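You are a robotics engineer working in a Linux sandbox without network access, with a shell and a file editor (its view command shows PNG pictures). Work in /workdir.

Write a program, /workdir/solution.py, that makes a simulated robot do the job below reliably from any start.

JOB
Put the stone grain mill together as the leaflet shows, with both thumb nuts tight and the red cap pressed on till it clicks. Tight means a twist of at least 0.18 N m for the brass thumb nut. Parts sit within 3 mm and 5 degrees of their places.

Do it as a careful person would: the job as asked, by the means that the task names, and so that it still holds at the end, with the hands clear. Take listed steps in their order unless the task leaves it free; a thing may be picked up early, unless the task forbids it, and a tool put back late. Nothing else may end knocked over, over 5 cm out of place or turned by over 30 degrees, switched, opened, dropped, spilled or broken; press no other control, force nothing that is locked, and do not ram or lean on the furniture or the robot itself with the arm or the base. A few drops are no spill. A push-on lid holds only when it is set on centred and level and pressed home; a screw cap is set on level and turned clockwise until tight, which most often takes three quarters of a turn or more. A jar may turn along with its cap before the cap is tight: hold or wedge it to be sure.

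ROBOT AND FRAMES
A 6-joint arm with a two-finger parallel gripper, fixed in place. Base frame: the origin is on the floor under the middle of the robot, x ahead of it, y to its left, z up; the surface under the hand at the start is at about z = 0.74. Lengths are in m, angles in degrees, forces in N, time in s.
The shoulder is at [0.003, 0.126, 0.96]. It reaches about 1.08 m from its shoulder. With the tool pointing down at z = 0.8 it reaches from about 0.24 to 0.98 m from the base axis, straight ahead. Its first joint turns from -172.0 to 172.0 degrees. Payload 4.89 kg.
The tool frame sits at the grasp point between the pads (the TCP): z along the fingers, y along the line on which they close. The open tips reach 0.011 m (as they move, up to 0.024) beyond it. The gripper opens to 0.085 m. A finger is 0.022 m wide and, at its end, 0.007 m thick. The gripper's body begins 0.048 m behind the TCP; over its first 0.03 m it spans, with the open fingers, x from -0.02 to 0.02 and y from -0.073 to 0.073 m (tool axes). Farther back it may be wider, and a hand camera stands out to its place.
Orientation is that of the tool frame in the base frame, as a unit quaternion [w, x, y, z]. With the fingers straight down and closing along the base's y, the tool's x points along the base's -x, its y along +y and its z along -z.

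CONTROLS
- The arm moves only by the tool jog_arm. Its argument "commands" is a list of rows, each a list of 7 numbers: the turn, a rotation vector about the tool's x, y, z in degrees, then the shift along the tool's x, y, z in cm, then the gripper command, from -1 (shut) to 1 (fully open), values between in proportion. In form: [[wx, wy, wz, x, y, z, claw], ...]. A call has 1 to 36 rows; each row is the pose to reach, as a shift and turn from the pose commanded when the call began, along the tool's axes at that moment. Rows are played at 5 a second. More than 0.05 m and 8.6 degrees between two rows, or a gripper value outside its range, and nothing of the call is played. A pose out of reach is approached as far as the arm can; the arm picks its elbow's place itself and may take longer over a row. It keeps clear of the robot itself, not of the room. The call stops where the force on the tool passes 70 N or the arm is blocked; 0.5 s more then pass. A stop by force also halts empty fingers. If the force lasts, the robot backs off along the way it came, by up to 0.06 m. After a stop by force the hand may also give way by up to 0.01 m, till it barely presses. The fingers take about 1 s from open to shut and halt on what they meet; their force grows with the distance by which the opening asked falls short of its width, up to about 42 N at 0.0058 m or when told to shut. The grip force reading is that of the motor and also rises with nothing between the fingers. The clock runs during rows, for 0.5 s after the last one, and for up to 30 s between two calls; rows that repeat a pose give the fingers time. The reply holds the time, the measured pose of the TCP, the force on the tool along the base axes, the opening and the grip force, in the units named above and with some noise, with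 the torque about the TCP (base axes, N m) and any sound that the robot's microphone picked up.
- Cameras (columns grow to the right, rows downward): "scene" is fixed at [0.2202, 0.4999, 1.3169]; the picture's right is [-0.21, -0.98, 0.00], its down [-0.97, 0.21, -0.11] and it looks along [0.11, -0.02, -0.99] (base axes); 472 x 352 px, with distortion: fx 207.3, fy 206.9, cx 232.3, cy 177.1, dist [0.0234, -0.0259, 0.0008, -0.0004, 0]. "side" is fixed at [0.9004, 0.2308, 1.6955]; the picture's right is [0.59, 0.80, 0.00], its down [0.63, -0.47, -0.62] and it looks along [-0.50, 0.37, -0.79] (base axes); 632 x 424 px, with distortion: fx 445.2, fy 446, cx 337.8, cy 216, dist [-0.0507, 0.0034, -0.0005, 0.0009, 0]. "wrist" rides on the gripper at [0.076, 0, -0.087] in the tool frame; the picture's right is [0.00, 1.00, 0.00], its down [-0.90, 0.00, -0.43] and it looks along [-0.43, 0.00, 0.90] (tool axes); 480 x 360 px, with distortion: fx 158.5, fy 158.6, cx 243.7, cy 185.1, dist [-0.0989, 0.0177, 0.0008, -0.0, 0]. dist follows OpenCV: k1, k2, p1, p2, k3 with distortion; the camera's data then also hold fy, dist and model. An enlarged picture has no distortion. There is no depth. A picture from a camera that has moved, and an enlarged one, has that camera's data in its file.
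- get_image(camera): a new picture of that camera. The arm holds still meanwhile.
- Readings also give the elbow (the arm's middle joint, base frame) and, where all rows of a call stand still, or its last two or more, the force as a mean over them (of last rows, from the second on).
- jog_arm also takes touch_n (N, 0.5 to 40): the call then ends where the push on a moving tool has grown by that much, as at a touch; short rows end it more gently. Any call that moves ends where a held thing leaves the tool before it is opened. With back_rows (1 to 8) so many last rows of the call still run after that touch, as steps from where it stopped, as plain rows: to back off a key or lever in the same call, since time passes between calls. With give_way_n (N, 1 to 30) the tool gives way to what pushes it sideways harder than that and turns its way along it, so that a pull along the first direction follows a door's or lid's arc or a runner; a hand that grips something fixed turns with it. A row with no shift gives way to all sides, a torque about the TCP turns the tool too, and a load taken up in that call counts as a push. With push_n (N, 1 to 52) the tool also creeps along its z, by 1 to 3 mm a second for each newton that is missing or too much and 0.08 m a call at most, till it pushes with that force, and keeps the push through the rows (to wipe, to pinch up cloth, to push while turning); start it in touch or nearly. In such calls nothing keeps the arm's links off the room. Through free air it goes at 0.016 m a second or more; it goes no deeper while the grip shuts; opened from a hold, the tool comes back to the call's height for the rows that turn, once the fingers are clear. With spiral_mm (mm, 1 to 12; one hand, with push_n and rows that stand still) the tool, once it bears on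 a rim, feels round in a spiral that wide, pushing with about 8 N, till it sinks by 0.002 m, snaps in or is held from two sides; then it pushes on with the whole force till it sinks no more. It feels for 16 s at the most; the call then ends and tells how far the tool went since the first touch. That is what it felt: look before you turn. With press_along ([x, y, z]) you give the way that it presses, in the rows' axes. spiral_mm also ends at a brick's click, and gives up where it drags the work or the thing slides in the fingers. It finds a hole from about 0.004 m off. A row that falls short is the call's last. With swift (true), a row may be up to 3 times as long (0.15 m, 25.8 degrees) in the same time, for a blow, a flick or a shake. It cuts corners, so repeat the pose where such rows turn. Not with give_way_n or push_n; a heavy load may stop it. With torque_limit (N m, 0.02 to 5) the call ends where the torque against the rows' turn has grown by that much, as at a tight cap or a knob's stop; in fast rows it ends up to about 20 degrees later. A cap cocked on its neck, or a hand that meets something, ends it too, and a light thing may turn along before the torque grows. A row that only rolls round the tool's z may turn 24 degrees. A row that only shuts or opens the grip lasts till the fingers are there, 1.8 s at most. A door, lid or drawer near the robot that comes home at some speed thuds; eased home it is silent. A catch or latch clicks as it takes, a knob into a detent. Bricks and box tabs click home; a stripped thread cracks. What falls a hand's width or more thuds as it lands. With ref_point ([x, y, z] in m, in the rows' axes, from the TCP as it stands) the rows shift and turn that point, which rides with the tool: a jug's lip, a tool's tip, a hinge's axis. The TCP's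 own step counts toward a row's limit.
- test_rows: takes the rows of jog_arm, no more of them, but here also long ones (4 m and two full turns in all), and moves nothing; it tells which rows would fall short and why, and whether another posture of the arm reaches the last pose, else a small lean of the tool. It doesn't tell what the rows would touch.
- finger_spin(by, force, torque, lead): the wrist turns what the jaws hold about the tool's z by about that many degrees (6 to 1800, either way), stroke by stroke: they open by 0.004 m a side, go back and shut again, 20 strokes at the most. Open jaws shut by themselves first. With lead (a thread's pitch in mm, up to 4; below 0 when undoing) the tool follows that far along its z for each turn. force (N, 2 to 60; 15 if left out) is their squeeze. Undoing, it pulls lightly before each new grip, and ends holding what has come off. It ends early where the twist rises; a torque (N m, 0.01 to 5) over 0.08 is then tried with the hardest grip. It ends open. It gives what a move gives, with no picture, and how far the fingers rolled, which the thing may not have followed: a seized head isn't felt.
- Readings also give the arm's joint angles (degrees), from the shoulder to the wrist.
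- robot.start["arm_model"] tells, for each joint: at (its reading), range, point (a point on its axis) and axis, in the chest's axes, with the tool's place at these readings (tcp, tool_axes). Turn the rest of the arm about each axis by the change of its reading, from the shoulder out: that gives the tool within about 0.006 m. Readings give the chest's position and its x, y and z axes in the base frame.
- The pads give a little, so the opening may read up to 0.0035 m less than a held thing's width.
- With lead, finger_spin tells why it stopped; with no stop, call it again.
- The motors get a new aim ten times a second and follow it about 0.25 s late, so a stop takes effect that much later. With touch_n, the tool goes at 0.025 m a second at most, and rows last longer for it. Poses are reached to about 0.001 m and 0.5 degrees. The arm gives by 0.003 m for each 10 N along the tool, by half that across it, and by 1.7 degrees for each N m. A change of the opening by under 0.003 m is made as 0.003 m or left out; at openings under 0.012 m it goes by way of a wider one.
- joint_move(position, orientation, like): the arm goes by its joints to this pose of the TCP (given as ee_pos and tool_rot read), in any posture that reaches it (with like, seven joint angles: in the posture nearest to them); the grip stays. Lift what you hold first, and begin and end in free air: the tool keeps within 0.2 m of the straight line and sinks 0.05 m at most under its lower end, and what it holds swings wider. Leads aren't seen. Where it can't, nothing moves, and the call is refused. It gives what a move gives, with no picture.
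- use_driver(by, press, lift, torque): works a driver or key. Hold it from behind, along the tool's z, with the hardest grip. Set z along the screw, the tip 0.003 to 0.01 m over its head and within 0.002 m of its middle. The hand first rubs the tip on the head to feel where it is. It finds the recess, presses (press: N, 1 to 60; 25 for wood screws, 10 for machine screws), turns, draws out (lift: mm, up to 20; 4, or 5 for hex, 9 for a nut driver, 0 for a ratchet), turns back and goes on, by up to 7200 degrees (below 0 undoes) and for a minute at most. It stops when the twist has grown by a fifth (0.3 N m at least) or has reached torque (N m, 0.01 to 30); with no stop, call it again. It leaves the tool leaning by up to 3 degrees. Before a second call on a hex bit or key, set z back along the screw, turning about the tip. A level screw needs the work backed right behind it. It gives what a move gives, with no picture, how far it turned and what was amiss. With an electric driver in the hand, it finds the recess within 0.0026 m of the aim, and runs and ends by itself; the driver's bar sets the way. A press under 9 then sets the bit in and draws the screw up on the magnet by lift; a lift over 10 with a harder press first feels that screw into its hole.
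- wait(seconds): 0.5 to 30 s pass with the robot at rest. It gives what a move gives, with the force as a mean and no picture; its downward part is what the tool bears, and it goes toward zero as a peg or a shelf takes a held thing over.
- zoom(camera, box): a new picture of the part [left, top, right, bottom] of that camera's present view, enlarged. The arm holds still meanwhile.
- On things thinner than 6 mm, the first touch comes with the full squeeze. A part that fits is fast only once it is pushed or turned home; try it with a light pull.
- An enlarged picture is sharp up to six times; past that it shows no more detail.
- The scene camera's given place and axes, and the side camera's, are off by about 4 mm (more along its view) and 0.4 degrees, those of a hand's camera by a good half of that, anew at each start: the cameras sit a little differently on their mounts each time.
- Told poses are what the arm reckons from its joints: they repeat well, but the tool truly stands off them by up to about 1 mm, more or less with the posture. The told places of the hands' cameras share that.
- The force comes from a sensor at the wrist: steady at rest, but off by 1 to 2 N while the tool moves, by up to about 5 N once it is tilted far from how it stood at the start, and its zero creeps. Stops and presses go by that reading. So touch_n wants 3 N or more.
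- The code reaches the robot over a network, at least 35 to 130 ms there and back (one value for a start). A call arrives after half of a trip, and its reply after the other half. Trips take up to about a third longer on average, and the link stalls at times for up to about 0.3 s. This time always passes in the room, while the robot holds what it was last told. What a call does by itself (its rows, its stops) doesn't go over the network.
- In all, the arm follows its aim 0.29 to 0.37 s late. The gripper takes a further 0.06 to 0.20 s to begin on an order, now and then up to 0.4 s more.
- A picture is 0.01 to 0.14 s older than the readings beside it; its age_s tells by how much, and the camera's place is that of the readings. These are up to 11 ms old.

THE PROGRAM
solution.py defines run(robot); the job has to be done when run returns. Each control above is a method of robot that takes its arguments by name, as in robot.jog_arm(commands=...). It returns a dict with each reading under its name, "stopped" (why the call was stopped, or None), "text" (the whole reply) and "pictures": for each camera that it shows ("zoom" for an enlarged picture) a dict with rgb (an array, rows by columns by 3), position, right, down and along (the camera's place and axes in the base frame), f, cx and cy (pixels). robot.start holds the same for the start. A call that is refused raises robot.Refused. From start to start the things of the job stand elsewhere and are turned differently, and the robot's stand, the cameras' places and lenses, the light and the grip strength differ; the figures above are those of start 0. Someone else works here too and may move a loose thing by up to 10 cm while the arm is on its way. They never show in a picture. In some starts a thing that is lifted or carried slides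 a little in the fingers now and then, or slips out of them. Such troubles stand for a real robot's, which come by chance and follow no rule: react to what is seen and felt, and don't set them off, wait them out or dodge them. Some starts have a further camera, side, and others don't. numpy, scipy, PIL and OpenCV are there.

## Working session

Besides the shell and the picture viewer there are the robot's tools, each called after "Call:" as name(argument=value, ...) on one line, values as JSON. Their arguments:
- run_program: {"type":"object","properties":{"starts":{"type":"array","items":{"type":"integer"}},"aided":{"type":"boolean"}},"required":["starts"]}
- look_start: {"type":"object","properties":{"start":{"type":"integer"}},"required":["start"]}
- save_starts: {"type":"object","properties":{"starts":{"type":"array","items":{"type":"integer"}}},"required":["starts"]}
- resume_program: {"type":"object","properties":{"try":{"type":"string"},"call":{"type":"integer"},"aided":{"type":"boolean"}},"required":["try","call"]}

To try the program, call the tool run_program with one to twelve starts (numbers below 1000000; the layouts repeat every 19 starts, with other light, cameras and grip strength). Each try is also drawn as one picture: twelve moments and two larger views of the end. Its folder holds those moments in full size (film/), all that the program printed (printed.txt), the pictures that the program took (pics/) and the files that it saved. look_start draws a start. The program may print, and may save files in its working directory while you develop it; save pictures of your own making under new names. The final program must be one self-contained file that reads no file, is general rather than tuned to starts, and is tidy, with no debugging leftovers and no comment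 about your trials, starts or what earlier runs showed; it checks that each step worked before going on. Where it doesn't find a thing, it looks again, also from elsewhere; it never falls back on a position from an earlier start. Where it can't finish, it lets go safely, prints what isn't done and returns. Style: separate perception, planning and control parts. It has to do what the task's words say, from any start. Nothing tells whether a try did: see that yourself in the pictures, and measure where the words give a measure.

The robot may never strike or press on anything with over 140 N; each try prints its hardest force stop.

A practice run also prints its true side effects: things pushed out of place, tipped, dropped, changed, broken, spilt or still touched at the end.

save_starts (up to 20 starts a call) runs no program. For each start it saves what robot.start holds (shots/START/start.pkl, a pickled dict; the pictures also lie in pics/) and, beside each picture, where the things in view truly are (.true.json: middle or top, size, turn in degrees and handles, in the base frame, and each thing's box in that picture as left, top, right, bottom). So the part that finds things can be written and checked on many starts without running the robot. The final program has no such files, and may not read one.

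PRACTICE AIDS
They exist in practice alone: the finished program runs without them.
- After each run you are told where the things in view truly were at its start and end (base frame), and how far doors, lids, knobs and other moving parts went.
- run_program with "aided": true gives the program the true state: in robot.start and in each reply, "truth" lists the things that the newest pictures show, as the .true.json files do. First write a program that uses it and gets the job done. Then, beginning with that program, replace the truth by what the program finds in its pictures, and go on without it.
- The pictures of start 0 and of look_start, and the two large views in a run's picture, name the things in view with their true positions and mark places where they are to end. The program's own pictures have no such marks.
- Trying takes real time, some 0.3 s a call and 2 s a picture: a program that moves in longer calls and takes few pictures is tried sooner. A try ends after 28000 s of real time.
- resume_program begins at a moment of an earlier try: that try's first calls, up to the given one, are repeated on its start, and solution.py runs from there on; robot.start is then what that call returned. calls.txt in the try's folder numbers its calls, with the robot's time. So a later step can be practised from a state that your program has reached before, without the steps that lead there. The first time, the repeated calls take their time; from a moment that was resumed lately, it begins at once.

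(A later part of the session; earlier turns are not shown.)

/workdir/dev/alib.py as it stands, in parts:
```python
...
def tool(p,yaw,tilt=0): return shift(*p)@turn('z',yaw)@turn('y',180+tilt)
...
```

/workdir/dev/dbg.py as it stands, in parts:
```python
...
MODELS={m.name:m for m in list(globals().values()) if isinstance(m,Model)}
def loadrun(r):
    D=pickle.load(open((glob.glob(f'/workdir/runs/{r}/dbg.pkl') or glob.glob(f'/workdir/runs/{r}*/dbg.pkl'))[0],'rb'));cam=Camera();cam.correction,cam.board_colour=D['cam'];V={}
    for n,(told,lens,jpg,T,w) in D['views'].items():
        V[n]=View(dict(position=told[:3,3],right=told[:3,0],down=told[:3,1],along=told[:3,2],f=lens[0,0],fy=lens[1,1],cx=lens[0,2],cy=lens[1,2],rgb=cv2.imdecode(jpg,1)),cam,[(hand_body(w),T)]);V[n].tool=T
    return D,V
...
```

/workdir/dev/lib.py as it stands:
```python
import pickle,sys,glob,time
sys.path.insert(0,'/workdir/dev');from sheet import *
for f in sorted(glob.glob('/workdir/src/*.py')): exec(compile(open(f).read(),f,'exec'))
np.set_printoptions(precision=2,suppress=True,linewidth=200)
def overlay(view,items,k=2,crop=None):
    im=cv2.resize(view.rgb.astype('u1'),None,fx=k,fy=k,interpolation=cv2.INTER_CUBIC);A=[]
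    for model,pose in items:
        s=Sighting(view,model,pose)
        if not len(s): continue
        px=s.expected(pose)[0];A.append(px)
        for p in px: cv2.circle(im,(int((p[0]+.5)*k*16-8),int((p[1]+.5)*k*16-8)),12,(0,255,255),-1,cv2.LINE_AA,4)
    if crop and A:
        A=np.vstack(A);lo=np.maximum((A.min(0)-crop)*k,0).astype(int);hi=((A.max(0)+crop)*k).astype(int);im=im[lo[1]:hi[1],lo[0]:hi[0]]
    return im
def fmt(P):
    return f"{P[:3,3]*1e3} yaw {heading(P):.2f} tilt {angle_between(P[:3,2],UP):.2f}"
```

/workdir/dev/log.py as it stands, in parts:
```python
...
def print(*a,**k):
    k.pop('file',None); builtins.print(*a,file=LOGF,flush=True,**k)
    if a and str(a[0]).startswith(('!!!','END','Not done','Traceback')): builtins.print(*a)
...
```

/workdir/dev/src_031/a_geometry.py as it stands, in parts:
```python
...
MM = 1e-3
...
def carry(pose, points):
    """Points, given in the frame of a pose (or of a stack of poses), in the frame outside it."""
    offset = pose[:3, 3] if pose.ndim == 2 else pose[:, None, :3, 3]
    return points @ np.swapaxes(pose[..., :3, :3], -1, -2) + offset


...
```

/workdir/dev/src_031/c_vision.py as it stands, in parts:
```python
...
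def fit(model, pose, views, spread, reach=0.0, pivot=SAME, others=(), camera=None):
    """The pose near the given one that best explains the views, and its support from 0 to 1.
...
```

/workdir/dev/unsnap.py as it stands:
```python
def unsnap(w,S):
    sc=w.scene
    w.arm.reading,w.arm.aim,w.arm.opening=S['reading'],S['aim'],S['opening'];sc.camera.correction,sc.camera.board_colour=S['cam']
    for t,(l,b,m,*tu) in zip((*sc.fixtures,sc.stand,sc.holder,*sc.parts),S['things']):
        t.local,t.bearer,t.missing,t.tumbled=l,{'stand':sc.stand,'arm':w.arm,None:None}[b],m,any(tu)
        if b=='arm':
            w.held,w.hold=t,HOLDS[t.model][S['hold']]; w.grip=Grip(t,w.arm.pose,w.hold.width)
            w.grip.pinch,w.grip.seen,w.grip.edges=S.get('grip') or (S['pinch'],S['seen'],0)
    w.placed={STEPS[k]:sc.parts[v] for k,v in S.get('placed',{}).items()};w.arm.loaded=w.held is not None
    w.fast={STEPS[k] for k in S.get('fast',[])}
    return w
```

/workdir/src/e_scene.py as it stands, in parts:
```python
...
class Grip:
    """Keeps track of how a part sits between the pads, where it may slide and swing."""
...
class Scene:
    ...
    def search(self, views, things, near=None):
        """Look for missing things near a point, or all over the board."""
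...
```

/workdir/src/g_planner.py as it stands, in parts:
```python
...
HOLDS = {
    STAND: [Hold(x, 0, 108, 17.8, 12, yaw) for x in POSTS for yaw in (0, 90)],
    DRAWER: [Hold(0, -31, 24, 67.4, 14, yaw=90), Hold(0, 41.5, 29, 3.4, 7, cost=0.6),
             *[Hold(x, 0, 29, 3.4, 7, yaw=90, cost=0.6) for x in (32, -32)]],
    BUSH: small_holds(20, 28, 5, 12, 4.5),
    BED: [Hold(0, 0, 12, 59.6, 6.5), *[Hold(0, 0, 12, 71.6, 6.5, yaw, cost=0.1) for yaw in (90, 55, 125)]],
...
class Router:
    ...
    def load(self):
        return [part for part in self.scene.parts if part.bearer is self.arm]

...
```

```bash
cd /workdir; cat > /tmp/t9.py <<'EOF'
import glob,re,collections,numpy as np
S=collections.defaultdict(list)
def vec(s): return np.array(s.split(),float)
for f in sorted(glob.glob('/workdir/runs/02[678]_*/log.txt')+glob.glob('/workdir/runs/03[14]_*/log.txt')):
    L=open(f).read().split('\n'); r=f.split('/')[3]
    for i,l in enumerate(L):
        m=re.match(r"  held (.*) hold (\d) w ([\d.]+) lean (-?\d+)",l)
        if m:
            t=re.search(r"true-believed \[(.*?)\] tilt (\d+)/([\d.]+)",L[i-1]); s=re.search(r"#(\d+) e([\d.]+) p.* d\[(.*)\]",L[i-2])
            if t and s: S[m[1],int(m[2])].append((int(m[4]),vec(t[1]),vec(s[3]),float(s[2]),r[-3:],s[1],int(t[2])-float(t[3])))
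np.set_printoptions(precision=1,suppress=True,linewidth=200)
for k in sorted(S):
    v=S[k]; T=np.array([x[1] for x in v]); Dd=np.array([x[2] for x in v])
    print(k,len(v),'true-bel mean',T.mean(0),'sd',T.std(0),'| free |d| med %.1f max %.1f'%(np.median(np.linalg.norm(Dd[:,:3],axis=1)),np.linalg.norm(Dd[:,:3],axis=1).max()),'e min %.2f'%min(x[3] for x in v))
    for x in v:
        if np.linalg.norm((x[1]-[-.7,0,1.2]))>2.2 : print('      lean',x[0],'t-b',x[1],'free',x[2],'e',x[3],x[4],'#'+x[5],'dtilt %.1f'%x[6])
EOF
python3 /tmp/t9.py
```

```text
('bed stone', 2) 24 true-bel mean [ 0.  -0.1  0.1] sd [0.6 0.3 0.4] | free |d| med 0.5 max 1.0 e min 0.57
      lean -1 t-b [ 1.5 -0.5 -0.2] free [-0.1  0.3  0.1  0.2 -0.3 -0. ] e 0.6 132 #140 dtilt -0.8
('bed stone', 3) 32 true-bel mean [-0.2 -0.1  0.1] sd [0.6 0.5 0.5] | free |d| med 0.4 max 0.9 e min 0.61
      lean 0 t-b [ 0.6 -0.  -0.6] free [ 0.1 -0.3  0.1  0.2  0.1  0.5] e 0.67 t61 #170 dtilt -0.5
      lean -4 t-b [ 1.3 -0.8 -0.1] free [-0.3 -0.  -0.3  0.7  0.9  0.7] e 0.68 122 #239 dtilt -0.4
      lean 0 t-b [ 0.  -0.8 -1.1] free [ 0.1 -0.3  0.3  0.3  0.3  0.2] e 0.71 131 #191 dtilt -0.8
('bridge bar', 0) 44 true-bel mean [0.  0.1 0.7] sd [0.4 0.5 0.4] | free |d| med 0.5 max 1.2 e min 0.65
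('bridge bar', 1) 1 true-bel mean [-0.4  0.3  1.2] sd [0. 0. 0.] | free |d| med 0.6 max 0.6 e min 0.71
('bronze bush', 0) 58 true-bel mean [-0.1 -0.2  0.5] sd [0.4 0.5 0.5] | free |d| med 0.6 max 5.9 e min 0.59
      lean 1 t-b [ 1.   0.5 -0.2] free [ 0.4  0.3 -0.3  0.1 -1.2  0. ] e 0.72 t61 #128 dtilt -0.2
      lean 0 t-b [ 0.7 -0.9 -0.2] free [-0.1 -0.1  0.4 -0.2 -0.3 -0. ] e 0.64 t66 #183 dtilt -0.1
      lean 1 t-b [ 0.4 -1.2 -0.8] free [ 0.2  0.2  0.  -0.   0.  -0. ] e 0.68 131 #146 dtilt -0.3
('bronze bush', 2) 1 true-bel mean [ 0.7 -0.5 -0.1] sd [0. 0. 0.] | free |d| med 1.4 max 1.4 e min 0.67
('casing', 0) 51 true-bel mean [ 0.2 -0.1  0.2] sd [0.5 0.7 0.9] | free |d| med 1.2 max 3.0 e min 0.62
      lean 40 t-b [-0.4  0.2 -1.1] free [ 0.8  0.9  0.5 -0.4  0.3  0. ] e 0.73 t62 #303 dtilt -1.0
      lean 40 t-b [ 1.2  0.4 -0.5] free [ 0.4 -0.7  0.5 -0.7 -3.  -0.2] e 0.8 t66 #409 dtilt 0.7
      lean 40 t-b [ 0.1 -0.1 -0.9] free [-0.4 -0.4  1.  -0.7 -3.  -0.3] e 0.8 t75 #290 dtilt 0.7
      lean 48 t-b [-0.3  1.7 -0.9] free [ 2.1  0.2 -0.6 -0.5 -2.7  0.2] e 0.8 t77 #353 dtilt -2.2
      lean 40 t-b [ 0.7 -0.9 -0.9] free [ 1.2 -0.3  0.7 -0.6  3.2  0.4] e 0.7 t78 #301 dtilt 0.1
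      lean 0 t-b [ 0.6 -1.1 -0.2] free [-0.3  0.6 -0.2  0.2 -0.1  0.2] e 0.67 t82 #41 dtilt -0.3
      lean 40 t-b [-0.5  1.  -1.2] free [-0.3 -0.2  0.2 -0.5 -3.2 -0.3] e 0.79 t94 #282 dtilt -0.5
      lean 40 t-b [ 0.4 -1.  -0.6] free [-0.3  0.5  0.8 -0.5 -0.4  0. ] e 0.77 110 #451 dtilt 0.6
      lean 40 t-b [ 1.1  0.7 -1.8] free [-0.4 -0.1  0.  -0.5 -3.4 -0.3] e 0.83 115 #335 dtilt -0.7
      lean 48 t-b [ 0.1  0.7 -1.2] free [ 2.4  0.2  0.   0.  -2.7  0.3] e 0.75 134 #322 dtilt -0.4
      lean 40 t-b [1.9 0.6 2.3] free [ 0.5  0.3 -0.5 -0.6  0.3  0. ] e 0.76 135 #301 dtilt 0.8
('crank', 0) 21 true-bel mean [-0.1  0.1  0.1] sd [0.5 0.4 0.4] | free |d| med 0.5 max 1.2 e min 0.63
      lean 2 t-b [ 0.2 -0.1 -0.8] free [-0.8 -0.3  0.9 -0.1  1.1 -0.2] e 0.64 t66 #785 dtilt -0.3
('crank', 1) 26 true-bel mean [-0.1  0.1  0.3] sd [0.4 0.5 0.4] | free |d| med 0.4 max 1.3 e min 0.64
('crank', 3) 4 true-bel mean [-0.2  0.1  0.5] sd [0.4 0.6 0.3] | free |d| med 0.2 max 0.8 e min 0.66
('crank', 5) 7 true-bel mean [ 0.2 -0.2  0.2] sd [0.3 0.5 0.6] | free |d| med 0.4 max 0.5 e min 0.53
      lean -2 t-b [-0.1  0.4 -1.1] free [ 0.4  0.3 -0.2  1.   0.2  0.5] e 0.61 t95 #992 dtilt 0.8
('flour catcher', 0) 61 true-bel mean [ 0.2  0.  -0.1] sd [0.6 0.4 0.5] | free |d| med 0.9 max 3.1 e min 0.52
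      lean -7 t-b [ 0.5  0.5 -1.3] free [-0.   1.  -0.1 -0.5 -0.4  0. ] e 0.59 t61 #48 dtilt -0.4
      lean -16 t-b [ 1.9 -0.1 -0.6] free [ 0.1  0.7  0.4 -0.7  0.4  0.2] e 0.58 t66 #114 dtilt -0.6
      lean -8 t-b [ 1.   0.4 -0.4] free [-0.1  1.2 -0.5  0.2  0.2  0.5] e 0.67 t67 #94 dtilt -0.2
      lean -15 t-b [ 0.1 -0.2 -1. ] free [-0.   1.8 -0.5  0.2  0.2  0.5] e 0.67 t88 #105 dtilt -0.1
      lean -8 t-b [ 1.1 -1.   0. ] free [-0.1  0.5  0.2 -0.6  0.2  0. ] e 0.56 t92 #47 dtilt -0.4
      lean 0 t-b [ 0.7  1.  -0.3] free [0.1 0.3 0.2 1.1 0.1 0.2] e 0.56 t94 #47 dtilt -0.7
      lean -8 t-b [ 1.9  0.5 -1.1] free [-0.2  0.2  0.3 -0.1  0.5 -0.1] e 0.66 131 #77 dtilt -0.2
      lean -8 t-b [ 0.9  0.3 -0.7] free [ 0.3  1.1 -0.1 -0.3 -0.2 -0.1] e 0.62 137 #47 dtilt -0.3
('hopper', 0) 45 true-bel mean [ 0.1 -0.2  0.3] sd [0.9 0.8 0.8] | free |d| med 1.8 max 5.8 e min 0.70
      lean 40 t-b [ 1.5 -0.9  0.5] free [ 1.2  1.5 -0.2 -0.6 -0.9 -0.1] e 0.76 t66 #446 dtilt -0.1
      lean 32 t-b [ 0.  -0.5 -0.9] free [ 3.1  0.5 -0.6  1.   0.3  0.6] e 0.8 t77 #391 dtilt -0.8
      lean 32 t-b [ 1.  -1.  -0.5] free [ 3.2 -0.2  0.5  0.1 -0.3  0.6] e 0.71 t78 #336 dtilt 1.4
      lean 40 t-b [1.8 0.4 1. ] free [ 2.   1.8  0.2 -1.2 -0.9 -0.1] e 0.77 t82 #385 dtilt -0.7
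      lean 40 t-b [-0.1  0.8 -0.8] free [-0.5 -0.2 -0.1  0.2 -0.1 -0.1] e 0.71 t84 #335 dtilt 0.7
      lean 40 t-b [ 0.1 -0.1 -0.9] free [-1.1  0.3 -1.4 -0.6  1.6 -0.1] e 0.78 t88 #377 dtilt -0.9
      lean 40 t-b [-0.7  1.7 -0.3] free [ 1.4  0.7 -0.6  0.9 -0.1  0.3] e 0.72 t94 #314 dtilt -0.9
      lean 32 t-b [ 1.3  1.  -1.2] free [-2.8  0.4 -1.3  1.2  0.1 -0.5] e 0.76 110 #488 dtilt -1.5
      lean 32 t-b [ 0.6 -1.4 -0.3] free [ 1.3  1.8 -0.6  0.8 -0.6 -0. ] e 0.74 111 #577 dtilt -0.8
      lean 40 t-b [ 0.4  1.2 -0.6] free [ 1.6  0.6 -0.6  0.6 -0.1  0.4] e 0.74 t98 #464 dtilt -0.9
      lean 40 t-b [ 0.8 -0.1 -0.8] free [ 0.   0.9  0.8 -0.8 -0.  -0.1] e 0.77 115 #369 dtilt 0.3
      lean 40 t-b [-4.7 -1.4  1.9] free [-5.3  1.  -2.1 -0.   1.7 -0.9] e 0.77 130 #330 dtilt -0.5
      lean 40 t-b [ 0.  -1.3 -0.8] free [ 0.5  0.2 -0.3  0.5  0.   0.1] e 0.7 132 #313 dtilt 0.8
      lean 39 t-b [-0.4 -1.5 -0.6] free [-0.2  0.2 -0.2  0.9 -0.9 -0.1] e 0.75 134 #357 dtilt -1.0
('red cap', 0) 36 true-bel mean [ 0.1 -0.2  0.3] sd [0.6 0.4 0.7] | free |d| med 0.7 max 3.1 e min 0.56
      lean 0 t-b [ 1.7 -0.6 -0.4] free [ 0.3  0.1 -0.1  0.1 -0.5  0.2] e 0.64 t92 #644 dtilt -0.1
      lean 0 t-b [ 1.5 -0.2 -0.9] free [-0.3  0.1  0.4  0.1  0.2  0. ] e 0.62 132 #725 dtilt -0.1
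('runner stone', 1) 1 true-bel mean [-0.7 -0.2  0.3] sd [0. 0. 0.] | free |d| med 0.8 max 0.8 e min 0.69
('runner stone', 2) 46 true-bel mean [ 0.2 -0.   0. ] sd [0.3 0.4 0.5] | free |d| med 0.5 max 1.7 e min 0.67
      lean 32 t-b [ 0.5 -0.7 -0.7] free [-0.  -0.2  0.2 -0.2  0.   0.5] e 0.73 t94 #244 dtilt -0.2
      lean 32 t-b [ 0.   0.9 -0.9] free [-0.1 -0.4  0.2 -0.   0.  -0.3] e 0.72 115 #298 dtilt -0.2
      lean 32 t-b [ 0.4  0.4 -0.9] free [-0.1 -0.3 -0.9  0.2  0.   0.2] e 0.72 131 #295 dtilt -0.2
('sleeve', 0) 97 true-bel mean [ 0.1 -0.2  0.5] sd [0.6 0.5 0.6] | free |d| med 1.4 max 4.6 e min 0.42
      lean 0 t-b [ 0.3 -0.2 -1. ] free [-0.2  0.1  0.2  0.1 -0.  -0. ] e 0.58 t62 #373 dtilt -0.6
      lean 8 t-b [ 2.2 -0.8 -0.2] free [ 1.7 -0.1 -1.8 -0.5 -1.6  0. ] e 0.52 t82 #418 dtilt -0.4
      lean 0 t-b [ 2.1 -0.7 -0.3] free [-1.   0.1  1.6 -0.   0.  -0. ] e 0.59 t82 #453 dtilt -0.5
      lean -1 t-b [ 1.1 -1.1 -0.5] free [ 2.5  0.4 -2.3  0.2 -2.1  0. ] e 0.56 131 #473 dtilt -0.4
      lean 0 t-b [ 1.1  0.3 -0.2] free [ 0.4  0.1 -0.4  0.4  0.5  0.2] e 0.55 132 #346 dtilt -0.1
      lean 0 t-b [ 1.3 -0.5 -0.1] free [ 2.   0.4 -2.1 -0.1 -0.5 -0. ] e 0.5 132 #440 dtilt -0.2
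('sleeve', 1) 3 true-bel mean [ 0.1 -0.1  0.3] sd [0.3 0.2 0.7] | free |d| med 0.6 max 0.7 e min 0.51
('spindle', 0) 48 true-bel mean [ 0.4  0.  -0.1] sd [0.4 0.5 0.6] | free |d| med 1.2 max 3.7 e min 0.63
      lean 0 t-b [ 0.4 -1.3 -1. ] free [ 1.2  0.2 -1.3 -0.   0.3  0.2] e 0.75 t61 #208 dtilt -0.2
      lean 0 t-b [ 0.4 -0.5 -0.7] free [-0.   0.3  0.8 -0.  -0.2  0.1] e 0.69 t70 #189 dtilt -0.3
      lean 0 t-b [ 0.8  0.3 -0.7] free [ 0.2  0.3  0.6  0.1 -0.1  0.5] e 0.68 t75 #185 dtilt -0.1
      lean 0 t-b [ 0.9  0.7 -1.1] free [ 1.3 -0.  -1.6  0.   0.5 -0.3] e 0.74 t77 #241 dtilt -0.1
      lean 0 t-b [ 0.8  0.1 -0.7] free [ 0.2 -0.   0.5  0.  -0.  -0.4] e 0.72 100 #357 dtilt -0.2
      lean -1 t-b [ 0.7 -0.2 -0.6] free [-0.1 -0.1  0.6 -0.3  0.   0.2] e 0.74 111 #410 dtilt -0.4
      lean 0 t-b [ 0.8  0.1 -0.4] free [ 0.7  0.2 -0.4  0.1 -0.   0.2] e 0.72 t97 #349 dtilt -0.3
      lean 0 t-b [ 1.2 -0.1 -1. ] free [ 0.9  0.2 -1.2  0.2  0.4 -0.1] e 0.74 115 #226 dtilt -0.1
      lean 0 t-b [ 0.8  0.3 -0.6] free [ 1.5  0.1 -2.1  0.2  0.6 -0.4] e 0.66 123 #216 dtilt -0.3
      lean 0 t-b [ 1.4  0.7 -1.4] free [-0.   0.2  0.1  0.1 -0.1  0.6] e 0.68 131 #226 dtilt -0.2
      lean 0 t-b [ 1.1  0.3 -0.4] free [ 0.4  0.  -0.6 -0.1  0.1  0.5] e 0.65 132 #174 dtilt -0.3
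('thumb nut', 0) 83 true-bel mean [ 0.1 -0.1 -0.2] sd [0.5 0.5 0.8] | free |d| med 1.6 max 4.2 e min 0.55
      lean 0 t-b [ 0.8 -0.2 -1. ] free [ 1.7  0.  -1.6  0.8 -3.6  0.1] e 0.6 t57 #636 dtilt -0.4
      lean 0 t-b [ 0.8  0.3 -0.9] free [ 1.6 -0.  -1.7 -0.3 -2.8  0. ] e 0.58 t62 #551 dtilt -0.2
      lean 0 t-b [ 1.7  0.4 -0.8] free [ 1.2 -0.1 -1.3 -0.  -3.4  0. ] e 0.56 t66 #653 dtilt -0.2
      lean 16 t-b [ 0.8 -1.  -0.1] free [ 1.2  0.  -4.  -0.2  1.1  0.1] e 0.57 t75 #531 dtilt -0.6
      lean 0 t-b [ 0.7 -0.8 -0.5] free [ 1.1  0.1 -1.   0.2 -1.9 -0. ] e 0.6 t78 #469 dtilt -0.3
      lean -7 t-b [-0.4  1.5 -0.9] free [ 1.3  0.1 -1.1  0.1 -1.6 -0. ] e 0.64 t82 #593 dtilt -0.1
      lean 0 t-b [ 0.7 -0.1 -0.6] free [ 1.1  0.1 -1.  -0.4 -2.3  0. ] e 0.66 t83 #445 dtilt -0.2
      lean 0 t-b [ 0.1 -0.5 -1.3] free [ 1.3 -0.1 -1.7 -0.1 -1.5  0. ] e 0.66 t88 #519 dtilt -0.3
      lean 0 t-b [-0.  -0.5 -1.4] free [ 1.   0.1 -1.2  0.1 -1.9  0.1] e 0.68 t88 #590 dtilt -0.1
      lean 0 t-b [ 0.8  0.3 -0.9] free [ 0.9  0.2 -0.9  0.  -2.4  0. ] e 0.65 t91 #549 dtilt -0.1
      lean 16 t-b [-0.2  0.8 -0.9] free [ 1.3  0.1 -2.9  0.4 -3.2  0. ] e 0.6 t94 #518 dtilt -0.3
      lean 0 t-b [-0.8 -0.2 -3.9] free [ 1.1 -0.2 -2.  -0.1 -1.3 -0. ] e 0.55 123 #695 dtilt 179.8
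      lean 0 t-b [ 1.2  0.1 -1.6] free [ 1.6 -0.2 -0.7  0.1 -1.9  0. ] e 0.62 123 #790 dtilt -0.2
      lean 0 t-b [ 0.5  0.5 -0.6] free [ 1.1 -0.  -1.  -0.3 -2.6 -0. ] e 0.59 126 #550 dtilt -0.2
      lean 0 t-b [ 0.8 -0.2 -0.8] free [ 1.2 -0.1 -1.1  0.6 -2.9  0. ] e 0.62 128 #534 dtilt -0.2
      lean 0 t-b [-0.8  0.1 -2.2] free [ 1.4  0.  -1.9 -0.7 -2.1 -0. ] e 0.59 128 #630 dtilt 179.8
      lean 0 t-b [ 0.1  0.6 -2.7] free [ 2.3  0.1 -2.5 -0.2 -3.4 -0. ] e 0.56 128 #659 dtilt 179.8
      lean 0 t-b [ 0.1 -1.1 -0.9] free [ 0.8  0.3 -0.7  0.4 -1.4  0. ] e 0.66 136 #540 dtilt -0.3
('thumb nut', 1) 7 true-bel mean [ 1.5 -0.2 -1.2] sd [2.  0.2 1.6] | free |d| med 2.0 max 6.4 e min 0.61
      lean 29 t-b [ 0.4 -0.3 -3.5] free [ 0.9 -0.2 -6.3  0.1  2.3  0. ] e 0.61 123 #762 dtilt 173.7
      lean -55 t-b [ 4.3 -0.5 -0.4] free [-0.7 -0.3 -1.7 -0.1  2.2 -0. ] e 0.69 123 #858 dtilt -0.3
      lean 28 t-b [ 0.8  0.2 -3.7] free [-0.  -0.1 -6.3  0.1  5.1 -0. ] e 0.68 123 #957 dtilt 173.2
      lean -55 t-b [ 4.8 -0.  -0.6] free [-0.9 -0.2 -1.8  0.1  2.4  0. ] e 0.68 123 #989 dtilt -0.2
('thumb nut', 2) 2 true-bel mean [ 0.1 -0.1  0. ] sd [0.2 0.8 0.7] | free |d| med 2.0 max 2.6 e min 0.54
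      lean -7 t-b [ 0.3  0.8 -0.7] free [-1.2  0.1  2.3  0.2  0.5  0. ] e 0.57 123 #1059 dtilt -0.6
('white ring', 0) 51 true-bel mean [ 0.4 -0.1  0.1] sd [0.3 0.4 0.7] | free |d| med 5.5 max 8.8 e min 0.49
      lean 48 t-b [-0.1 -0.9 -1. ] free [-1.4  0.3 -7.6 -0.7 -2.1  0.2] e 0.49 t61 #242 dtilt -0.3
      lean 48 t-b [-0.  -0.2 -0.9] free [-1.7  0.2 -7.3 -0.   2.3 -0.2] e 0.54 t70 #226 dtilt -0.2
      lean 48 t-b [ 0.2 -0.  -0.9] free [-0.5  0.3 -5.5  2.3  0.4 -0.6] e 0.62 t84 #230 dtilt -0.1
      lean 48 t-b [ 0.1  0.5 -1.1] free [-0.1 -0.   0.4 -0.1 -0.2 -0. ] e 0.64 t88 #268 dtilt -0.3
      lean 48 t-b [ 0.6 -0.  -0.6] free [-0.7  0.8 -4.7  1.3  2.8 -0.3] e 0.61 t89 #222 dtilt -0.2
      lean 48 t-b [ 0.1 -0.1 -1.2] free [-1.2  0.  -5.4 -0.1 -1.9  0.1] e 0.58 t90 #212 dtilt -0.2
      lean 48 t-b [ 0.4  0.1 -1.2] free [-1.5  0.  -4.4 -0.1  2.6 -0.1] e 0.59 129 #237 dtilt -0.8
      lean 48 t-b [ 0.9  0.  -0.8] free [ 0.   0.3  0.3  0.  -0.3 -0. ] e 0.65 136 #225 dtilt -0.1
```

```bash
cd /workdir; cat > /tmp/t10.py <<'EOF'
exec(open('/workdir/dev/dbg.py').read().split("if __name__")[0])
import re
part=int(sys.argv[1]); out=[]
for f in sorted(glob.glob('/workdir/runs/02[678]_*/log.txt')+glob.glob('/workdir/runs/03[14]_*/log.txt'))[part::2]:
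    L=open(f).read().split('\n'); r=f.split('/')[3]
    D,V=loadrun(r)
    for i,l in enumerate(L):
        m=re.match(r"  held (.*) hold (\d) w ([\d.]+) lean (-?\d+)",l)
        if not m: continue
        s=re.search(r"see .* #(\d+) e([\d.]+) p.* d\[(.*)\]",L[i-2]) or re.search(r"see .* #(\d+) e([\d.]+) p.* d\[(.*)\]",L[i-3]); t=re.search(r"true-believed \[(.*?)\] tilt (\d+)/([\d.]+)",L[i-1])
        if not(s and t): continue
        o=[o for o in D['ov'] if o[0]==int(s[1]) and o[1]==m[1]][0]
        model=MODELS[m[1]]; views=[V[k] for k in o[4]]; tool=views[0].tool; B=o[3]
        g=Grip(None,tool,HOLDS[model][int(m[2])].width); pivot=inv(B)@tool@g.pinch
        pc,ec=fit(model,B,views,Grip.CLOSE,2*MM,pivot); pf,ef=fit(model,B,views,Grip.FREE,6*MM,pivot)
        mid=model.body.middle
        out.append((m[1],r[-3:],int(s[1]),ec,ef,norm(carry(pc,mid)-carry(pf,mid))*1e3,np.array(t[1].split(),float)))
pickle.dump(out,open(f'/tmp/h{part}.pkl','wb'))
EOF
export OMP_NUM_THREADS=1 OPENBLAS_NUM_THREADS=1; python3 /tmp/t10.py 0 & python3 /tmp/t10.py 1; wait; python3 - <<'EOF'
import pickle,numpy as np
np.set_printoptions(precision=1,suppress=True)
O=pickle.load(open('/tmp/h0.pkl','rb'))+pickle.load(open('/tmp/h1.pkl','rb'))
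for nm in sorted({o[0] for o in O}):
    v=sorted([o for o in O if o[0]==nm],key=lambda o:o[3]-o[4])
    print(nm,len(v),'min ec %.2f'%min(o[3] for o in v))
    for o in v[:3]: print('    ',o[1],o[2],'close %.2f free %.2f apart %.1f'%o[3:6],o[6])
EOF
```

```text
bed stone 56 min ec 0.55
     134 178 close 0.66 free 0.69 apart 0.3 [-0.6 -0.1  0.2]
     119 171 close 0.60 free 0.62 apart 0.4 [-1.1  0.4  1.1]
     t89 151 close 0.65 free 0.67 apart 0.4 [-0.8 -1.2  0.4]
bridge bar 45 min ec 0.64
     t88 483 close 0.78 free 0.80 apart 0.9 [ 0.2 -0.3 -0.7]
     t95 796 close 0.67 free 0.68 apart 0.6 [-0.3  0.6  0.4]
     118 535 close 0.72 free 0.72 apart 0.4 [-0.1 -1.1  1.1]
bronze bush 59 min ec 0.24
     123 142 close 0.75 free 0.76 apart 6.0 [ 0.3 -0.2  0.5]
     121 105 close 0.63 free 0.64 apart 1.1 [-0.1 -0.2  1.3]
     116 101 close 0.53 free 0.54 apart 0.3 [-0.6  0.3  0.7]
casing 51 min ec 0.61
     t75 290 close 0.75 free 0.80 apart 1.0 [ 0.1 -0.1 -0.9]
     123 327 close 0.70 free 0.74 apart 0.7 [0.9 0.3 0.2]
     118 344 close 0.76 free 0.79 apart 0.9 [-0.7 -0.  -0.3]
crank 58 min ec 0.53
     132 695 close 0.58 free 0.60 apart 1.6 [-0.2  0.7  0.3]
     t66 724 close 0.62 free 0.63 apart 0.7 [-0.3 -0.3 -0. ]
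     t66 785 close 0.62 free 0.63 apart 1.4 [ 0.2 -0.1 -0.8]
flour catcher 61 min ec 0.50
     t77 89 close 0.61 free 0.67 apart 1.4 [-0.6 -0.2  0. ]
     114 78 close 0.56 free 0.62 apart 0.6 [-0.4  0.3  0.5]
     t82 69 close 0.59 free 0.64 apart 1.7 [ 0.1 -0.5  0.5]
hopper 45 min ec 0.35
     130 330 close 0.35 free 0.76 apart 5.7 [-4.7 -1.4  1.9]
     t79 318 close 0.73 free 0.76 apart 1.7 [-0.3 -0.9  0.8]
     t66 446 close 0.73 free 0.75 apart 0.8 [ 1.5 -0.9  0.5]
red cap 36 min ec 0.53
     t88 768 close 0.65 free 0.66 apart 2.6 [ 0.1 -0.2  0.1]
     110 800 close 0.60 free 0.61 apart 1.0 [-0.6 -0.9  0.2]
     136 643 close 0.59 free 0.60 apart 1.7 [-0.2 -0.8 -0.2]
runner stone 47 min ec 0.67
     t77 314 close 0.73 free 0.74 apart 0.1 [-0.3 -0.2 -0.2]
     t66 86 close 0.68 free 0.69 apart 0.6 [-0.7 -0.2  0.3]
     t88 306 close 0.75 free 0.75 apart 0.1 [-0.2  0.1 -0.7]
sleeve 103 min ec 0.42
     114 45 close 0.49 free 0.52 apart 2.2 [-0.4 -0.   0.5]
     t66 516 close 0.55 free 0.57 apart 1.1 [ 0.3 -0.3  0.6]
     115 434 close 0.57 free 0.59 apart 0.3 [-0.9  0.6 -0. ]
spindle 48 min ec 0.58
     124 358 close 0.58 free 0.59 apart 1.9 [-0.2 -0.2  1. ]
     t90 174 close 0.61 free 0.62 apart 0.8 [ 0.4 -0.2 -0.2]
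     t61 208 close 0.69 free 0.69 apart 1.1 [ 0.4 -1.3 -1. ]
thumb nut 92 min ec 0.54
     128 701 close 0.54 free 0.59 apart 1.2 [-0.1 -0.9  0.7]
     123 1059 close 0.54 free 0.56 apart 2.1 [ 0.3  0.8 -0.7]
     123 858 close 0.67 free 0.69 apart 1.5 [ 4.3 -0.5 -0.4]
white ring 52 min ec 0.59
     t67 296 close 0.63 free 0.64 apart 0.7 [ 0.2  0.2 -0.1]
     t88 268 close 0.64 free 0.64 apart 0.4 [ 0.1  0.5 -1.1]
     127 245 close 0.66 free 0.66 apart 0.5 [-0.2 -0.7  0.2]
```

```bash
cd /workdir; grep -n "" runs/034_start131/log.txt | awk -F: '$1>=150 && $1<=215' | cut -c1-220; grep -n "slipped" -B8 -A6 runs/034_start128/log.txt runs/034_start132/log.txt | grep -v "see \|review" | cut -c18-200
```

```text
150:    review stand e0.57 p0.42 s0.39
151:    see runner stone #301 e0.77 p0.66 s0.47 d[ 0.    0.19 -0.94  0.39 -0.2  -0.05]
152:    see runner stone #301 e0.78 p0.66 s0.47 d[-0.03  0.1  -0.    0.11 -0.16 -0.03]
153:    in hand  d [-0.03  0.08  0.08  0.13 -0.08 -0.  ] true-believed [-0.73 -1.41 -0.38] tilt 0/0.2
154:  trim err [ 0.34  0.69 -0.93] [-0.02  0.16  0.13]
155:    #308 jog_ar [5] touch at[-0.66 -0.2  82.67] F=[-0.45 -1.27  0.61] T=[ 0.11 -0.04 -0.01] w=29.9 
156:  LOWER runner stone gap -0.3 in stand [-0.66 -0.2  82.67] yaw -0.6 tilt 0.2 F [-0.45 -1.27  0.61]
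157:inspect ['runner stone'] #310 t=667
158:    see stand #315 e0.76 p0.69 s0.28 d[ 0.03  0.3   0.33 -0.01  0.    0.04]
159:    see runner stone #315 e0.75 p0.64 s0.88 d[-0.85 -0.48 -0.29 -0.1   0.07 -0.31]
160:  INSPECT runner stone [-0.87 -0.5  -0.29 -0.09  0.07 -0.93]
161:  TRUE round runner stone [ 0.  0. 99.] foot 83 yaw -1.0 tilt 0 | stand [0.258, 0.636, 0.851] -177.0
162:do ['casing'] #315 t=672
163:    see stand #321 e0.74 p0.73 s0.84 d[ 0.27 -0.18  0.2  -0.04  0.07 -0.02]
164:pick ['casing'] #321 t=682
165:    see casing #326 e0.70 p0.59 s0.53 d[-0.55  0.03 -0.11  0.27 -0.11  2.13]
166:    see casing #332 e0.77 p0.40 s0.27 d[ 0.99  0.12  0.05 -0.56  3.42  0.35]
167:    in hand  d [ 1.2  -0.47 -0.02 -0.15 -1.71 -0.91] true-believed [-0.11 -1.77 -0.91] tilt 1/1.9
168:    #333 jog_ar [8] stopped in row 2: the held thing left the tool; the commanded pose is now the measured one at[-264.47  -46.56   23.27] F=[-0.3 -0.9 -1.4] T=[ 0.21  0.04 -0.07] w=0.0 
169:!!! SETBACK the part has slipped out of the fingers #333
170:do ['casing'] #335 t=712
171:find_missing ['casing'] #335
172:   casing found [520.75 694.76  29.53] yaw 111.9 tilt 1.3 cpu 23 [([0.519, 0.694, 0.781], 0)]
173:    see stand #347 e0.70 p0.72 s0.88 d[ 0.22  0.62  0.2  -0.04  0.02 -0.01]
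174:pick ['casing'] #347 t=759
175:    see casing #351 e0.69 p0.54 s0.80 d[-0.    0.41 -0.67  0.37 -1.1  -3.38]
176:    see casing #358 e0.74 p0.23 s0.27 d[ 0.88  0.44 -0.61  0.32  3.24  0.32]
177:    in hand  d [ 1.17 -0.55  0.09  0.37 -2.02 -0.87] true-believed [-0.69  0.29 -0.57] tilt 0/1.9
178:  held casing hold 0 w 9.6 lean 40 F [-0.77 -0.91 -1.55]
179:place ['casing'] #359 t=787
180:    review stand e0.61 p0.61 s0.14
181:    see casing #362 e0.72 p0.37 s0.27 d[-0.13 -0.16 -0.2  -0.07  1.27  0.07]
182:    see casing #362 e0.71 p0.37 s0.27 d[ 0.03 -0.03  0.04  0.   -0.04  0.  ]
183:    in hand  d [ 0.16  0.04  0.07 -0.03 -0.87 -0.15] true-believed [-0.81 -0.1  -0.82] tilt 2/0.8
184:  trim err [ 0.37  0.26 -0.21] [0.2  0.33 0.11]
185:    #369 jog_ar [5] touch at[-1.29 -0.4  63.19] F=[-0.4 -1.1  0.1] T=[ 0.15 -0.03  0.12] w=9.6 
186:  LOWER casing gap 1.2 in stand [-1.16 -0.36 63.24] yaw 149.9 tilt 0.4 F [-0.4 -1.1  0.1]
187:inspect ['casing'] #371 t=822
188:    see stand #376 e0.72 p0.69 s0.72 d[ 0.11  0.27 -0.24  0.02  0.08 -0.02]
189:    see casing #376 e0.80 p0.39 s0.82 d[-0.03  1.07 -0.92 -0.25 -0.22  0.21]
190:  INSPECT casing [-0.54 -0.77 -0.91  0.33  0.07  0.12]
191:  TRUE beech casing [-0.1 -1.  91. ] foot 62 yaw 181.0 tilt 0 | stand [0.258, 0.636, 0.851] -177.0
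192:do ['hopper'] #376 t=826
193:    see stand #382 e0.69 p0.73 s0.80 d[ 0.1  -0.61  0.26 -0.05  0.02  0.02]
194:    see casing #382 e0.84 p0.51 s0.54 d[-0.26  1.01  0.33  0.11 -0.02 -0.  ]
195:pick ['hopper'] #382 t=837
196:    see hopper #386 e0.74 p0.83 s0.68 d[-0.57 -0.55 -0.99 -0.08  0.12 -7.72]
197:    see hopper #392 e0.75 p0.87 s0.39 d[-0.09  1.04  0.36 -0.69  0.21  0.18]
198:    in hand  d [ 0.05  1.34  0.03  0.57  0.16 -0.06] true-believed [-0.59  0.03  0.28] tilt 1/0.8
199:  held hopper hold 0 w 4.9 lean 40 F [-0.7  -0.95 -3.27]
200:place ['hopper'] #393 t=862
201:    review stand e0.55 p0.50 s0.07
202:    see hopper #396 e0.78 p0.79 s0.39 d[-0.03  0.47  0.77 -1.32  0.16  0.14]
203:    see hopper #396 e0.78 p0.79 s0.39 d[ 0.    0.54  0.92 -1.09  0.08  0.07]
204:    in hand  d [ 0.01  1.06  0.05  1.17  0.15 -0.09] true-believed [-0.25  0.02  0.76] tilt 0/1.3
205:  trim err [0.55 0.03 0.48] [-0.28 -0.23  0.13]
206:    #402 jog_ar [5] touch at[  0.    -0.88 113.65] F=[-1.9  -2.83  2.15] T=[ 0.03 -0.11  0.1 ] w=4.9 
207:  LOWER hopper gap -0.2 in stand [ -0.68  -0.83 113.78] yaw -10.3 tilt 0.3 F [-1.9  -2.83  2.15]
208:inspect ['hopper'] #404 t=891
209:    see stand #409 e0.75 p0.73 s0.32 d[-0.17  0.1   0.06 -0.04  0.11 -0.16]
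210:    see hopper #409 e0.81 p0.73 s0.70 d[-0.49 -2.37 -0.73 -0.17  0.05 -0.05]
211:  INSPECT hopper [-0.94 -2.31 -0.73 -0.16  0.07 -0.34]
212:  TRUE copper hopper [ -0.1  -2.  140. ] foot 114 yaw 185.0 tilt 0 | stand [0.258, 0.636, 0.851] -177.0
213:do ['sleeve'] #409 t=896
214:    see stand #415 e0.67 p0.62 s0.59 d[ 0.41 -0.01  0.23 -0.05  0.05  0.18]
215:pick ['sleeve'] #415 t=905
/log.txt-31-pick ['bronze bush'] #88 t=212
/log.txt-34-    in hand  d [-0.02 -0.02  0.   -0.01  0.04 -0.  ] true-believed [0.56 0.11 0.18] tilt 0/0.1
/log.txt-35-  held bronze bush hold 0 w 27.2 lean -0 F [-0.29  0.32 -1.23]
/log.txt-36-place ['bronze bush'] #103 t=238
/log.txt-37-    #104 jog_ar [] stopped in row 10: the held thing left the tool; the commanded pose is now the measured one at[  22.57 -152.23  135.33] F=[-0.3  0.5 -0.2] T=[-0.04 -0.0
/log.txt:38:!!! SETBACK the part has slipped out of the fingers #104
/log.txt-39-do ['bronze bush'] #106 t=246
/log.txt-40-find_missing ['bronze bush'] #106
/log.txt-41-   bronze bush found [336.22 520.83  13.45] yaw -0.4 tilt 0.2 cpu 25 [([0.337, 0.52, 0.765], 0)]
/log.txt-43-pick ['bronze bush'] #118 t=289

/log.txt-316-  TRUE brass thumb nut [ 67.9  -0.4 191. ] foot 184 yaw -27.0 tilt 0 | stand [0.272, 0.707, 0.851] 14.0
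/log.txt-317-do ['thumb nut'] #583 t=1328
/log.txt-319-pick ['thumb nut'] #589 t=1336
/log.txt-322-    in hand  d [-0.28  0.01 -0.02 -0.   -0.14  0.  ] true-believed [ 1.14 -0.73 -0.93] tilt 0/0.1
/log.txt-323-    #602 jog_ar [8] stopped in row 4: the held thing left the tool; the commanded pose is now the measured one at[ 312.68 -113.18   45.64] F=[-0.8 -0.3 -0.4] T=[ 0.04 -0.
/log.txt:324:!!! SETBACK the part has slipped out of the fingers #602
/log.txt-325-do ['thumb nut'] #604 t=1364
/log.txt-326-find_missing ['thumb nut'] #604
/log.txt-327-   thumb nut found [594.   711.41   5.3 ] yaw 2.3 tilt 0.2 cpu 18 [([0.594, 0.711, 0.759], 180), ([0.338, 0.723, 0.943], 0)]
/log.txt-329-pick ['thumb nut'] #616 t=1404
/log.txt-333-    in hand  d [0.1  0.04 0.09 0.33 0.1  0.01] true-believed [-0.76  0.1  -2.16] tilt 180/0.2
/log.txt-334-  held thumb nut hold 0 w 27.6 lean 0 F [-0.25 -0.2  -0.65]
/log.txt-335-place ['thumb nut'] #631 t=1433
/log.txt-336-    #632 jog_ar [] stopped in row 12: the held thing left the tool; the commanded pose is now the measured one at[251.26 -82.81 253.12] F=[0.3 0.  0. ] T=[ 0.    0.06 -0.
/log.txt:337:!!! SETBACK the part has slipped out of the fingers #632
/log.txt-338-do ['thumb nut'] #634 t=1440
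/log.txt-339-find_missing ['thumb nut'] #634
/log.txt-340-   thumb nut found [565.57 671.98   4.74] yaw -2.3 tilt 0.1 cpu 25 [([0.566, 0.671, 0.759], 180), ([0.338, 0.723, 0.943], 0)]
/log.txt-342-pick ['thumb nut'] #647 t=1495

/log.txt-178-pick ['sleeve'] #336 t=702
/log.txt-181-    in hand  d [-0.19  0.1   0.01 -0.09  0.26 -0.01] true-believed [ 1.08  0.26 -0.2 ] tilt 0/0.1
/log.txt-182-  held sleeve hold 0 w 17.7 lean -0 F [ 0.04  0.01 -0.67]
/log.txt-183-place ['sleeve'] #347 t=722
/log.txt-184-    #348 jog_ar [] stopped in row 9: the held thing left the tool; the commanded pose is now the measured one at[128.13 -83.24 157.23] F=[-0.2  0.1  0.5] T=[ 0.   -0.03  
/log.txt:185:!!! SETBACK the part has slipped out of the fingers #348
/log.txt-186-do ['sleeve'] #350 t=728
/log.txt-187-find_missing ['sleeve'] #350
/log.txt-188-   sleeve found [593.69 587.81   4.46] yaw -0.9 tilt 89.9 cpu 23 [([0.626, 0.671, 0.777], 0), ([0.592, 0.588, 0.76], 90)]
/log.txt-190-pick ['sleeve'] #362 t=776
```

```bash
cd /workdir; grep -n "" runs/034_start131/log.txt | awk -F: '$1>=213 && $1<=275' | grep -v "review stand" | cut -c1-220; sed -n '342,385p' runs/034_start128/log.txt | grep -v "review stand" | cut -c1-200; python3 dev/dbg.py 034_start131 417-428 334 336-340
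```

```text
213:do ['sleeve'] #409 t=896
214:    see stand #415 e0.67 p0.62 s0.59 d[ 0.41 -0.01  0.23 -0.05  0.05  0.18]
215:pick ['sleeve'] #415 t=905
216:    see sleeve #420 e0.23 p0.08 s1.29 d[-1.15  6.25  0.18 -0.92  0.15 13.18]
217:!!! SETBACK the sleeve isn't where it was #420
218:do ['sleeve'] #421 t=917
219:find_missing ['sleeve'] #421
220:   sleeve found [409.67 820.79  -4.01] yaw -86.8 tilt 89.9 cpu 28 [([0.462, 0.546, 0.777], 0), ([0.243, -0.506, 0.008], 90)]
221:    see stand #460 e0.69 p0.78 s0.54 d[ 0.04  0.12 -0.23 -0.03  0.12 -0.1 ]
222:pick ['sleeve'] #460 t=1012
223:    see sleeve #464 e0.71 p0.59 s1.29 d[-0.85 -0.18  0.26 -0.11 -0.21 -2.97]
224:    see sleeve #473 e0.56 p0.56 s1.17 d[ 2.45  0.37 -2.32  0.22 -2.08  0.01]
225:    in hand  d [ 0.26  0.2   0.03 -0.07  0.01 -0.  ] true-believed [ 1.08 -1.15 -0.51] tilt 0/0.4
226:  held sleeve hold 0 w 16.8 lean -1 F [-0.17 -0.78 -0.7 ]
227:place ['sleeve'] #474 t=1036
229:    see sleeve #478 e0.54 p0.50 s1.18 d[ 2.86  0.01 -2.4  -0.32 -2.2  -0.04]
230:    see sleeve #478 e0.55 p0.51 s1.18 d[-0.11  0.06 -0.04  0.26  0.21  0.01]
231:    in hand  d [ 0.05 -0.02  0.05  0.02  0.06  0.  ] true-believed [ 0.71 -0.43 -0.66] tilt 0/0.2
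232:  trim err [0.28 0.35 0.12] [-0.07 -0.19 -0.14]
233:    #481 jog_ar [5] touch at[ 68.53   0.23 122.02] F=[-0.41 -1.87  4.87] T=[ 0.18 -0.04  0.01] w=16.8 
234:  LOWER sleeve gap 0.0 in stand [ 68.53   0.23 122.02] yaw -179.9 tilt 0.2 F [-0.41 -1.87  4.87]
235:inspect ['sleeve'] #483 t=1060
236:    see stand #488 e0.66 p0.78 s0.42 d[ 0.17 -0.25 -0.6  -0.03  0.14  0.08]
237:    see sleeve #488 e0.71 p0.48 s1.17 d[-0.08 -0.17 -0.59 -0.16 -0.1  -3.15]
238:  INSPECT sleeve [ 0.03  0.25 -0.59  0.17  0.1   0.99]
239:  TRUE black sleeve [ 69.1   0.4 147. ] foot 122 yaw 111.0 tilt 0 | stand [0.258, 0.636, 0.851] -177.0
240:do ['sleeve'] #488 t=1064
241:    see sleeve #494 e0.69 p0.42 s0.07 d[-3.3   0.53  1.33  0.05  1.54  0.  ]
242:!!! SETBACK no way is found to move the sleeve #494
243:do ['sleeve'] #495 t=1083
244:find_missing ['sleeve'] #495
245:   sleeve found [391.24 822.16   6.34] yaw -85.3 tilt 94.9 cpu 13 [([0.189, 0.632, 0.899], 0), ([0.243, -0.506, 0.008], 90)]
246:    see sleeve #509 e0.60 p0.49 s0.41 d[-0.77 -5.49  0.49 -0.82  0.11 -0.01]
247:    improved sleeve e0.74 p0.45 s0.36 d[-0.04 -1.39  1.17 -4.19  0.09 -0.9 ]
248:!!! SETBACK no way is found to move the sleeve #509
249:do ['sleeve'] #510 t=1141
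250:find_missing ['sleeve'] #510
251:   sleeve found [390.66 823.47  -0.19] yaw -85.2 tilt 90.0 cpu 15 [([0.189, 0.632, 0.899], 0), ([0.243, -0.506, 0.008], 90)]
252:    see sleeve #524 enan p0.49 s0.07 d[ 0.63 -2.45  0.79 -0.18  0.05  0.  ]
253:    improved sleeve e0.71 p0.48 s0.16 d[-0.77  0.73  0.56 -2.43  2.42 -1.3 ]
254:!!! SETBACK no way is found to move the sleeve #524
255:do ['sleeve'] #525 t=1200
256:find_missing ['sleeve'] #525
257:   sleeve found [ 86.02 717.1   52.1 ] yaw 24.1 tilt 9.9 cpu 39 [([0.189, 0.632, 0.899], 0), ([0.243, -0.506, 0.008], 90)]
258:    see stand #552 e0.68 p0.59 s0.50 d[ 0.38  0.42 -0.12 -0.06  0.11 -0.01]
259:pick ['sleeve'] #552 t=1293
260:    see sleeve #557 e0.20 p0.52 s1.28 d[-1.99 -0.34  4.77  1.57  0.26  9.78]
261:!!! SETBACK the sleeve isn't where it was #557
262:do ['sleeve'] #558 t=1305
263:find_missing ['sleeve'] #558
264:   sleeve found [102.19 717.69  43.81] yaw 89.6 tilt 90.1 cpu 45 [([0.189, 0.632, 0.899], 0), ([0.243, -0.506, 0.008], 90)]
265:    see stand #583 e0.76 p0.73 s0.55 d[ 0.53  0.09 -0.85 -0.07 -0.02  0.06]
266:pick ['sleeve'] #583 t=1392
267:    see sleeve #588 e0.31 p0.47 s1.15 d[ 0.95 -9.52  1.71  3.24  1.03  3.77]
268:    improved sleeve e0.55 p0.54 s0.67 d[  1.91 -16.09   6.63   3.24  -1.79  34.28]
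269:!!! SETBACK there is no room to take the sleeve #588
270:do ['sleeve'] #589 t=1408
271:    see sleeve #596 e0.41 p0.57 s0.74 d[-0.3   2.32  0.46 -0.46 -0.3   0.06]
272:    improved sleeve e0.64 p0.47 s0.55 d[  0.26  -0.87  -1.32 -11.12  12.55  17.1 ]
273:!!! SETBACK no way is found to move the sleeve #596
274:do ['sleeve'] #597 t=1434
275:find_missing ['sleeve'] #597
pick ['thumb nut'] #647 t=1495
    see thumb nut #652 e0.61 p0.57 s0.78 d[ 0.36 -0.11 -1.02 -0.02 -0.11  4.08]
    see thumb nut #652 e0.44 p0.51 s1.15 d[-2.2   0.1   3.27  1.01  4.61  9.77]
    see thumb nut #659 e0.56 p0.43 s0.76 d[ 2.33  0.11 -2.51 -0.24 -3.44 -0.01]
    in hand  d [-0.16  0.01  0.05 -0.07  0.2   0.01] true-believed [ 0.06  0.64 -2.68] tilt 180/0.2
  held thumb nut hold 0 w 27.2 lean -0 F [-0.43 -0.08 -0.72]
place ['thumb nut'] #660 t=1520
    see thumb nut #664 e0.57 p0.42 s0.76 d[ 2.31  0.13 -2.56 -0.11 -3.92 -0.02]
    see thumb nut #664 e0.56 p0.43 s0.76 d[ 0.02  0.08 -0.04 -0.01  0.32 -0.  ]
    in hand  d [-0.05  0.    0.04  0.23 -0.09 -0.  ] true-believed [ 0.51  0.36 -3.82] tilt 180/0.5
  trim err [-0.19 -0.09  0.3 ] [-0.02  0.21  0.06]
  LOWER thumb nut gap -2.7 in stand [-68.18   0.06 188.8 ] yaw 179.9 tilt 0.2 F [-0.41 -0.09 -0.04]
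inspect ['thumb nut'] #668 t=1538
    see stand #673 e0.69 p0.71 s0.14 d[ 0.18  0.11  0.46  0.02  0.07 -0.04]
    see thumb nut #673 e0.33 p0.48 s0.77 d[-5.09 -0.37  3.82  0.68 -0.64  0.15]
    improved thumb nut e0.63 p0.60 s0.75 d[  4.49   0.18 -14.54  -0.77   1.02   0.39]
    see stand #680 e0.64 p0.78 s0.33 d[-0.14 -0.09 -0.27  0.07  0.04 -0.06]
    see thumb nut #680 e0.50 p0.60 s0.78 d[ 0.84  0.27 -6.18  0.62  0.31  0.41]
    improved thumb nut e0.72 p0.65 s0.76 d[-0.66 -0.44 -5.2  -0.61 -0.39 -1.56]
!!! SETBACK the thumb nut isn't seen in its place #680
do ['thumb nut'] #681 t=1563
find_missing ['thumb nut'] #681
   thumb nut found [205.56 691.19 191.34] yaw -13.3 tilt 179.9 cpu 23 [([0.206, 0.691, 0.943], 180), ([0.338, 0.723, 0.943], 0)]
pick ['thumb nut'] #687 t=1576
    see thumb nut #692 e0.50 p0.53 s1.10 d[ 0.25 -0.46  0.82 -0.15 -0.37  2.4 ]
    see thumb nut #692 e0.32 p0.51 s0.78 d[ 0.9   0.47 -0.5  -0.27 -0.48  1.48]
    see thumb nut #701 e0.54 p0.35 s0.52 d[-1.11 -0.   -0.65 -0.05  0.37  0.  ]
    in hand  d [ 0.26 -0.02 -0.55  0.05 -0.15 -0.  ] true-believed [-0.09 -0.94  0.71] tilt 180/179.7
  held thumb nut hold 2 w 28.0 lean -55 F [ 0.77  2.14 -0.59]
set_down [] #702 t=1636
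    see thumb nut #706 e0.46 p0.40 s0.53 d[-1.05 -0.01 -0.11 -0.09  0.06  0.  ]
    see thumb nut #706 e0.46 p0.39 s0.53 d[-0.14  0.01 -0.01 -0.08 -0.11 -0.  ]
    improved thumb nut e0.46 p0.68 s0.88 d[ 0.57  1.    1.34  0.1  -5.85 -0.09]
    in hand  d [ 0.3   0.01 -0.07  0.08 -0.    0.  ] true-believed [-0.55 -0.34  0.77] tilt 91/90.2
  trim err [ 0.08 -0.09 -0.11] [-0.17  0.22 -0.08]
    #708 jog_ar [5] touch at[-150.22  -97.1    13.88] F=[0.64 0.11 4.52] T=[-0.02  0.15 -0.14] w=28.0 
  LOWER thumb nut gap -0.2 in stand [-150.22  -97.1    13.88] yaw -117.6 tilt 89.7 F [0.64 0.11 4.52]
    see stand #716 e0.74 p0.75 s0.23 d[-0.28 -0.09 -0.3   0.04 -0.02 -0.06]
pick ['thumb nut'] #716 t=1672
    see thumb nut #721 e0.67 p0.49 s0.77 d[0.04 1.36 0.26 0.03 0.18 0.  ]
    see thumb nut #721 e0.20 p0.42 s1.15 d[-0.16  0.08 -0.27  0.03 -0.07  0.  ]
```

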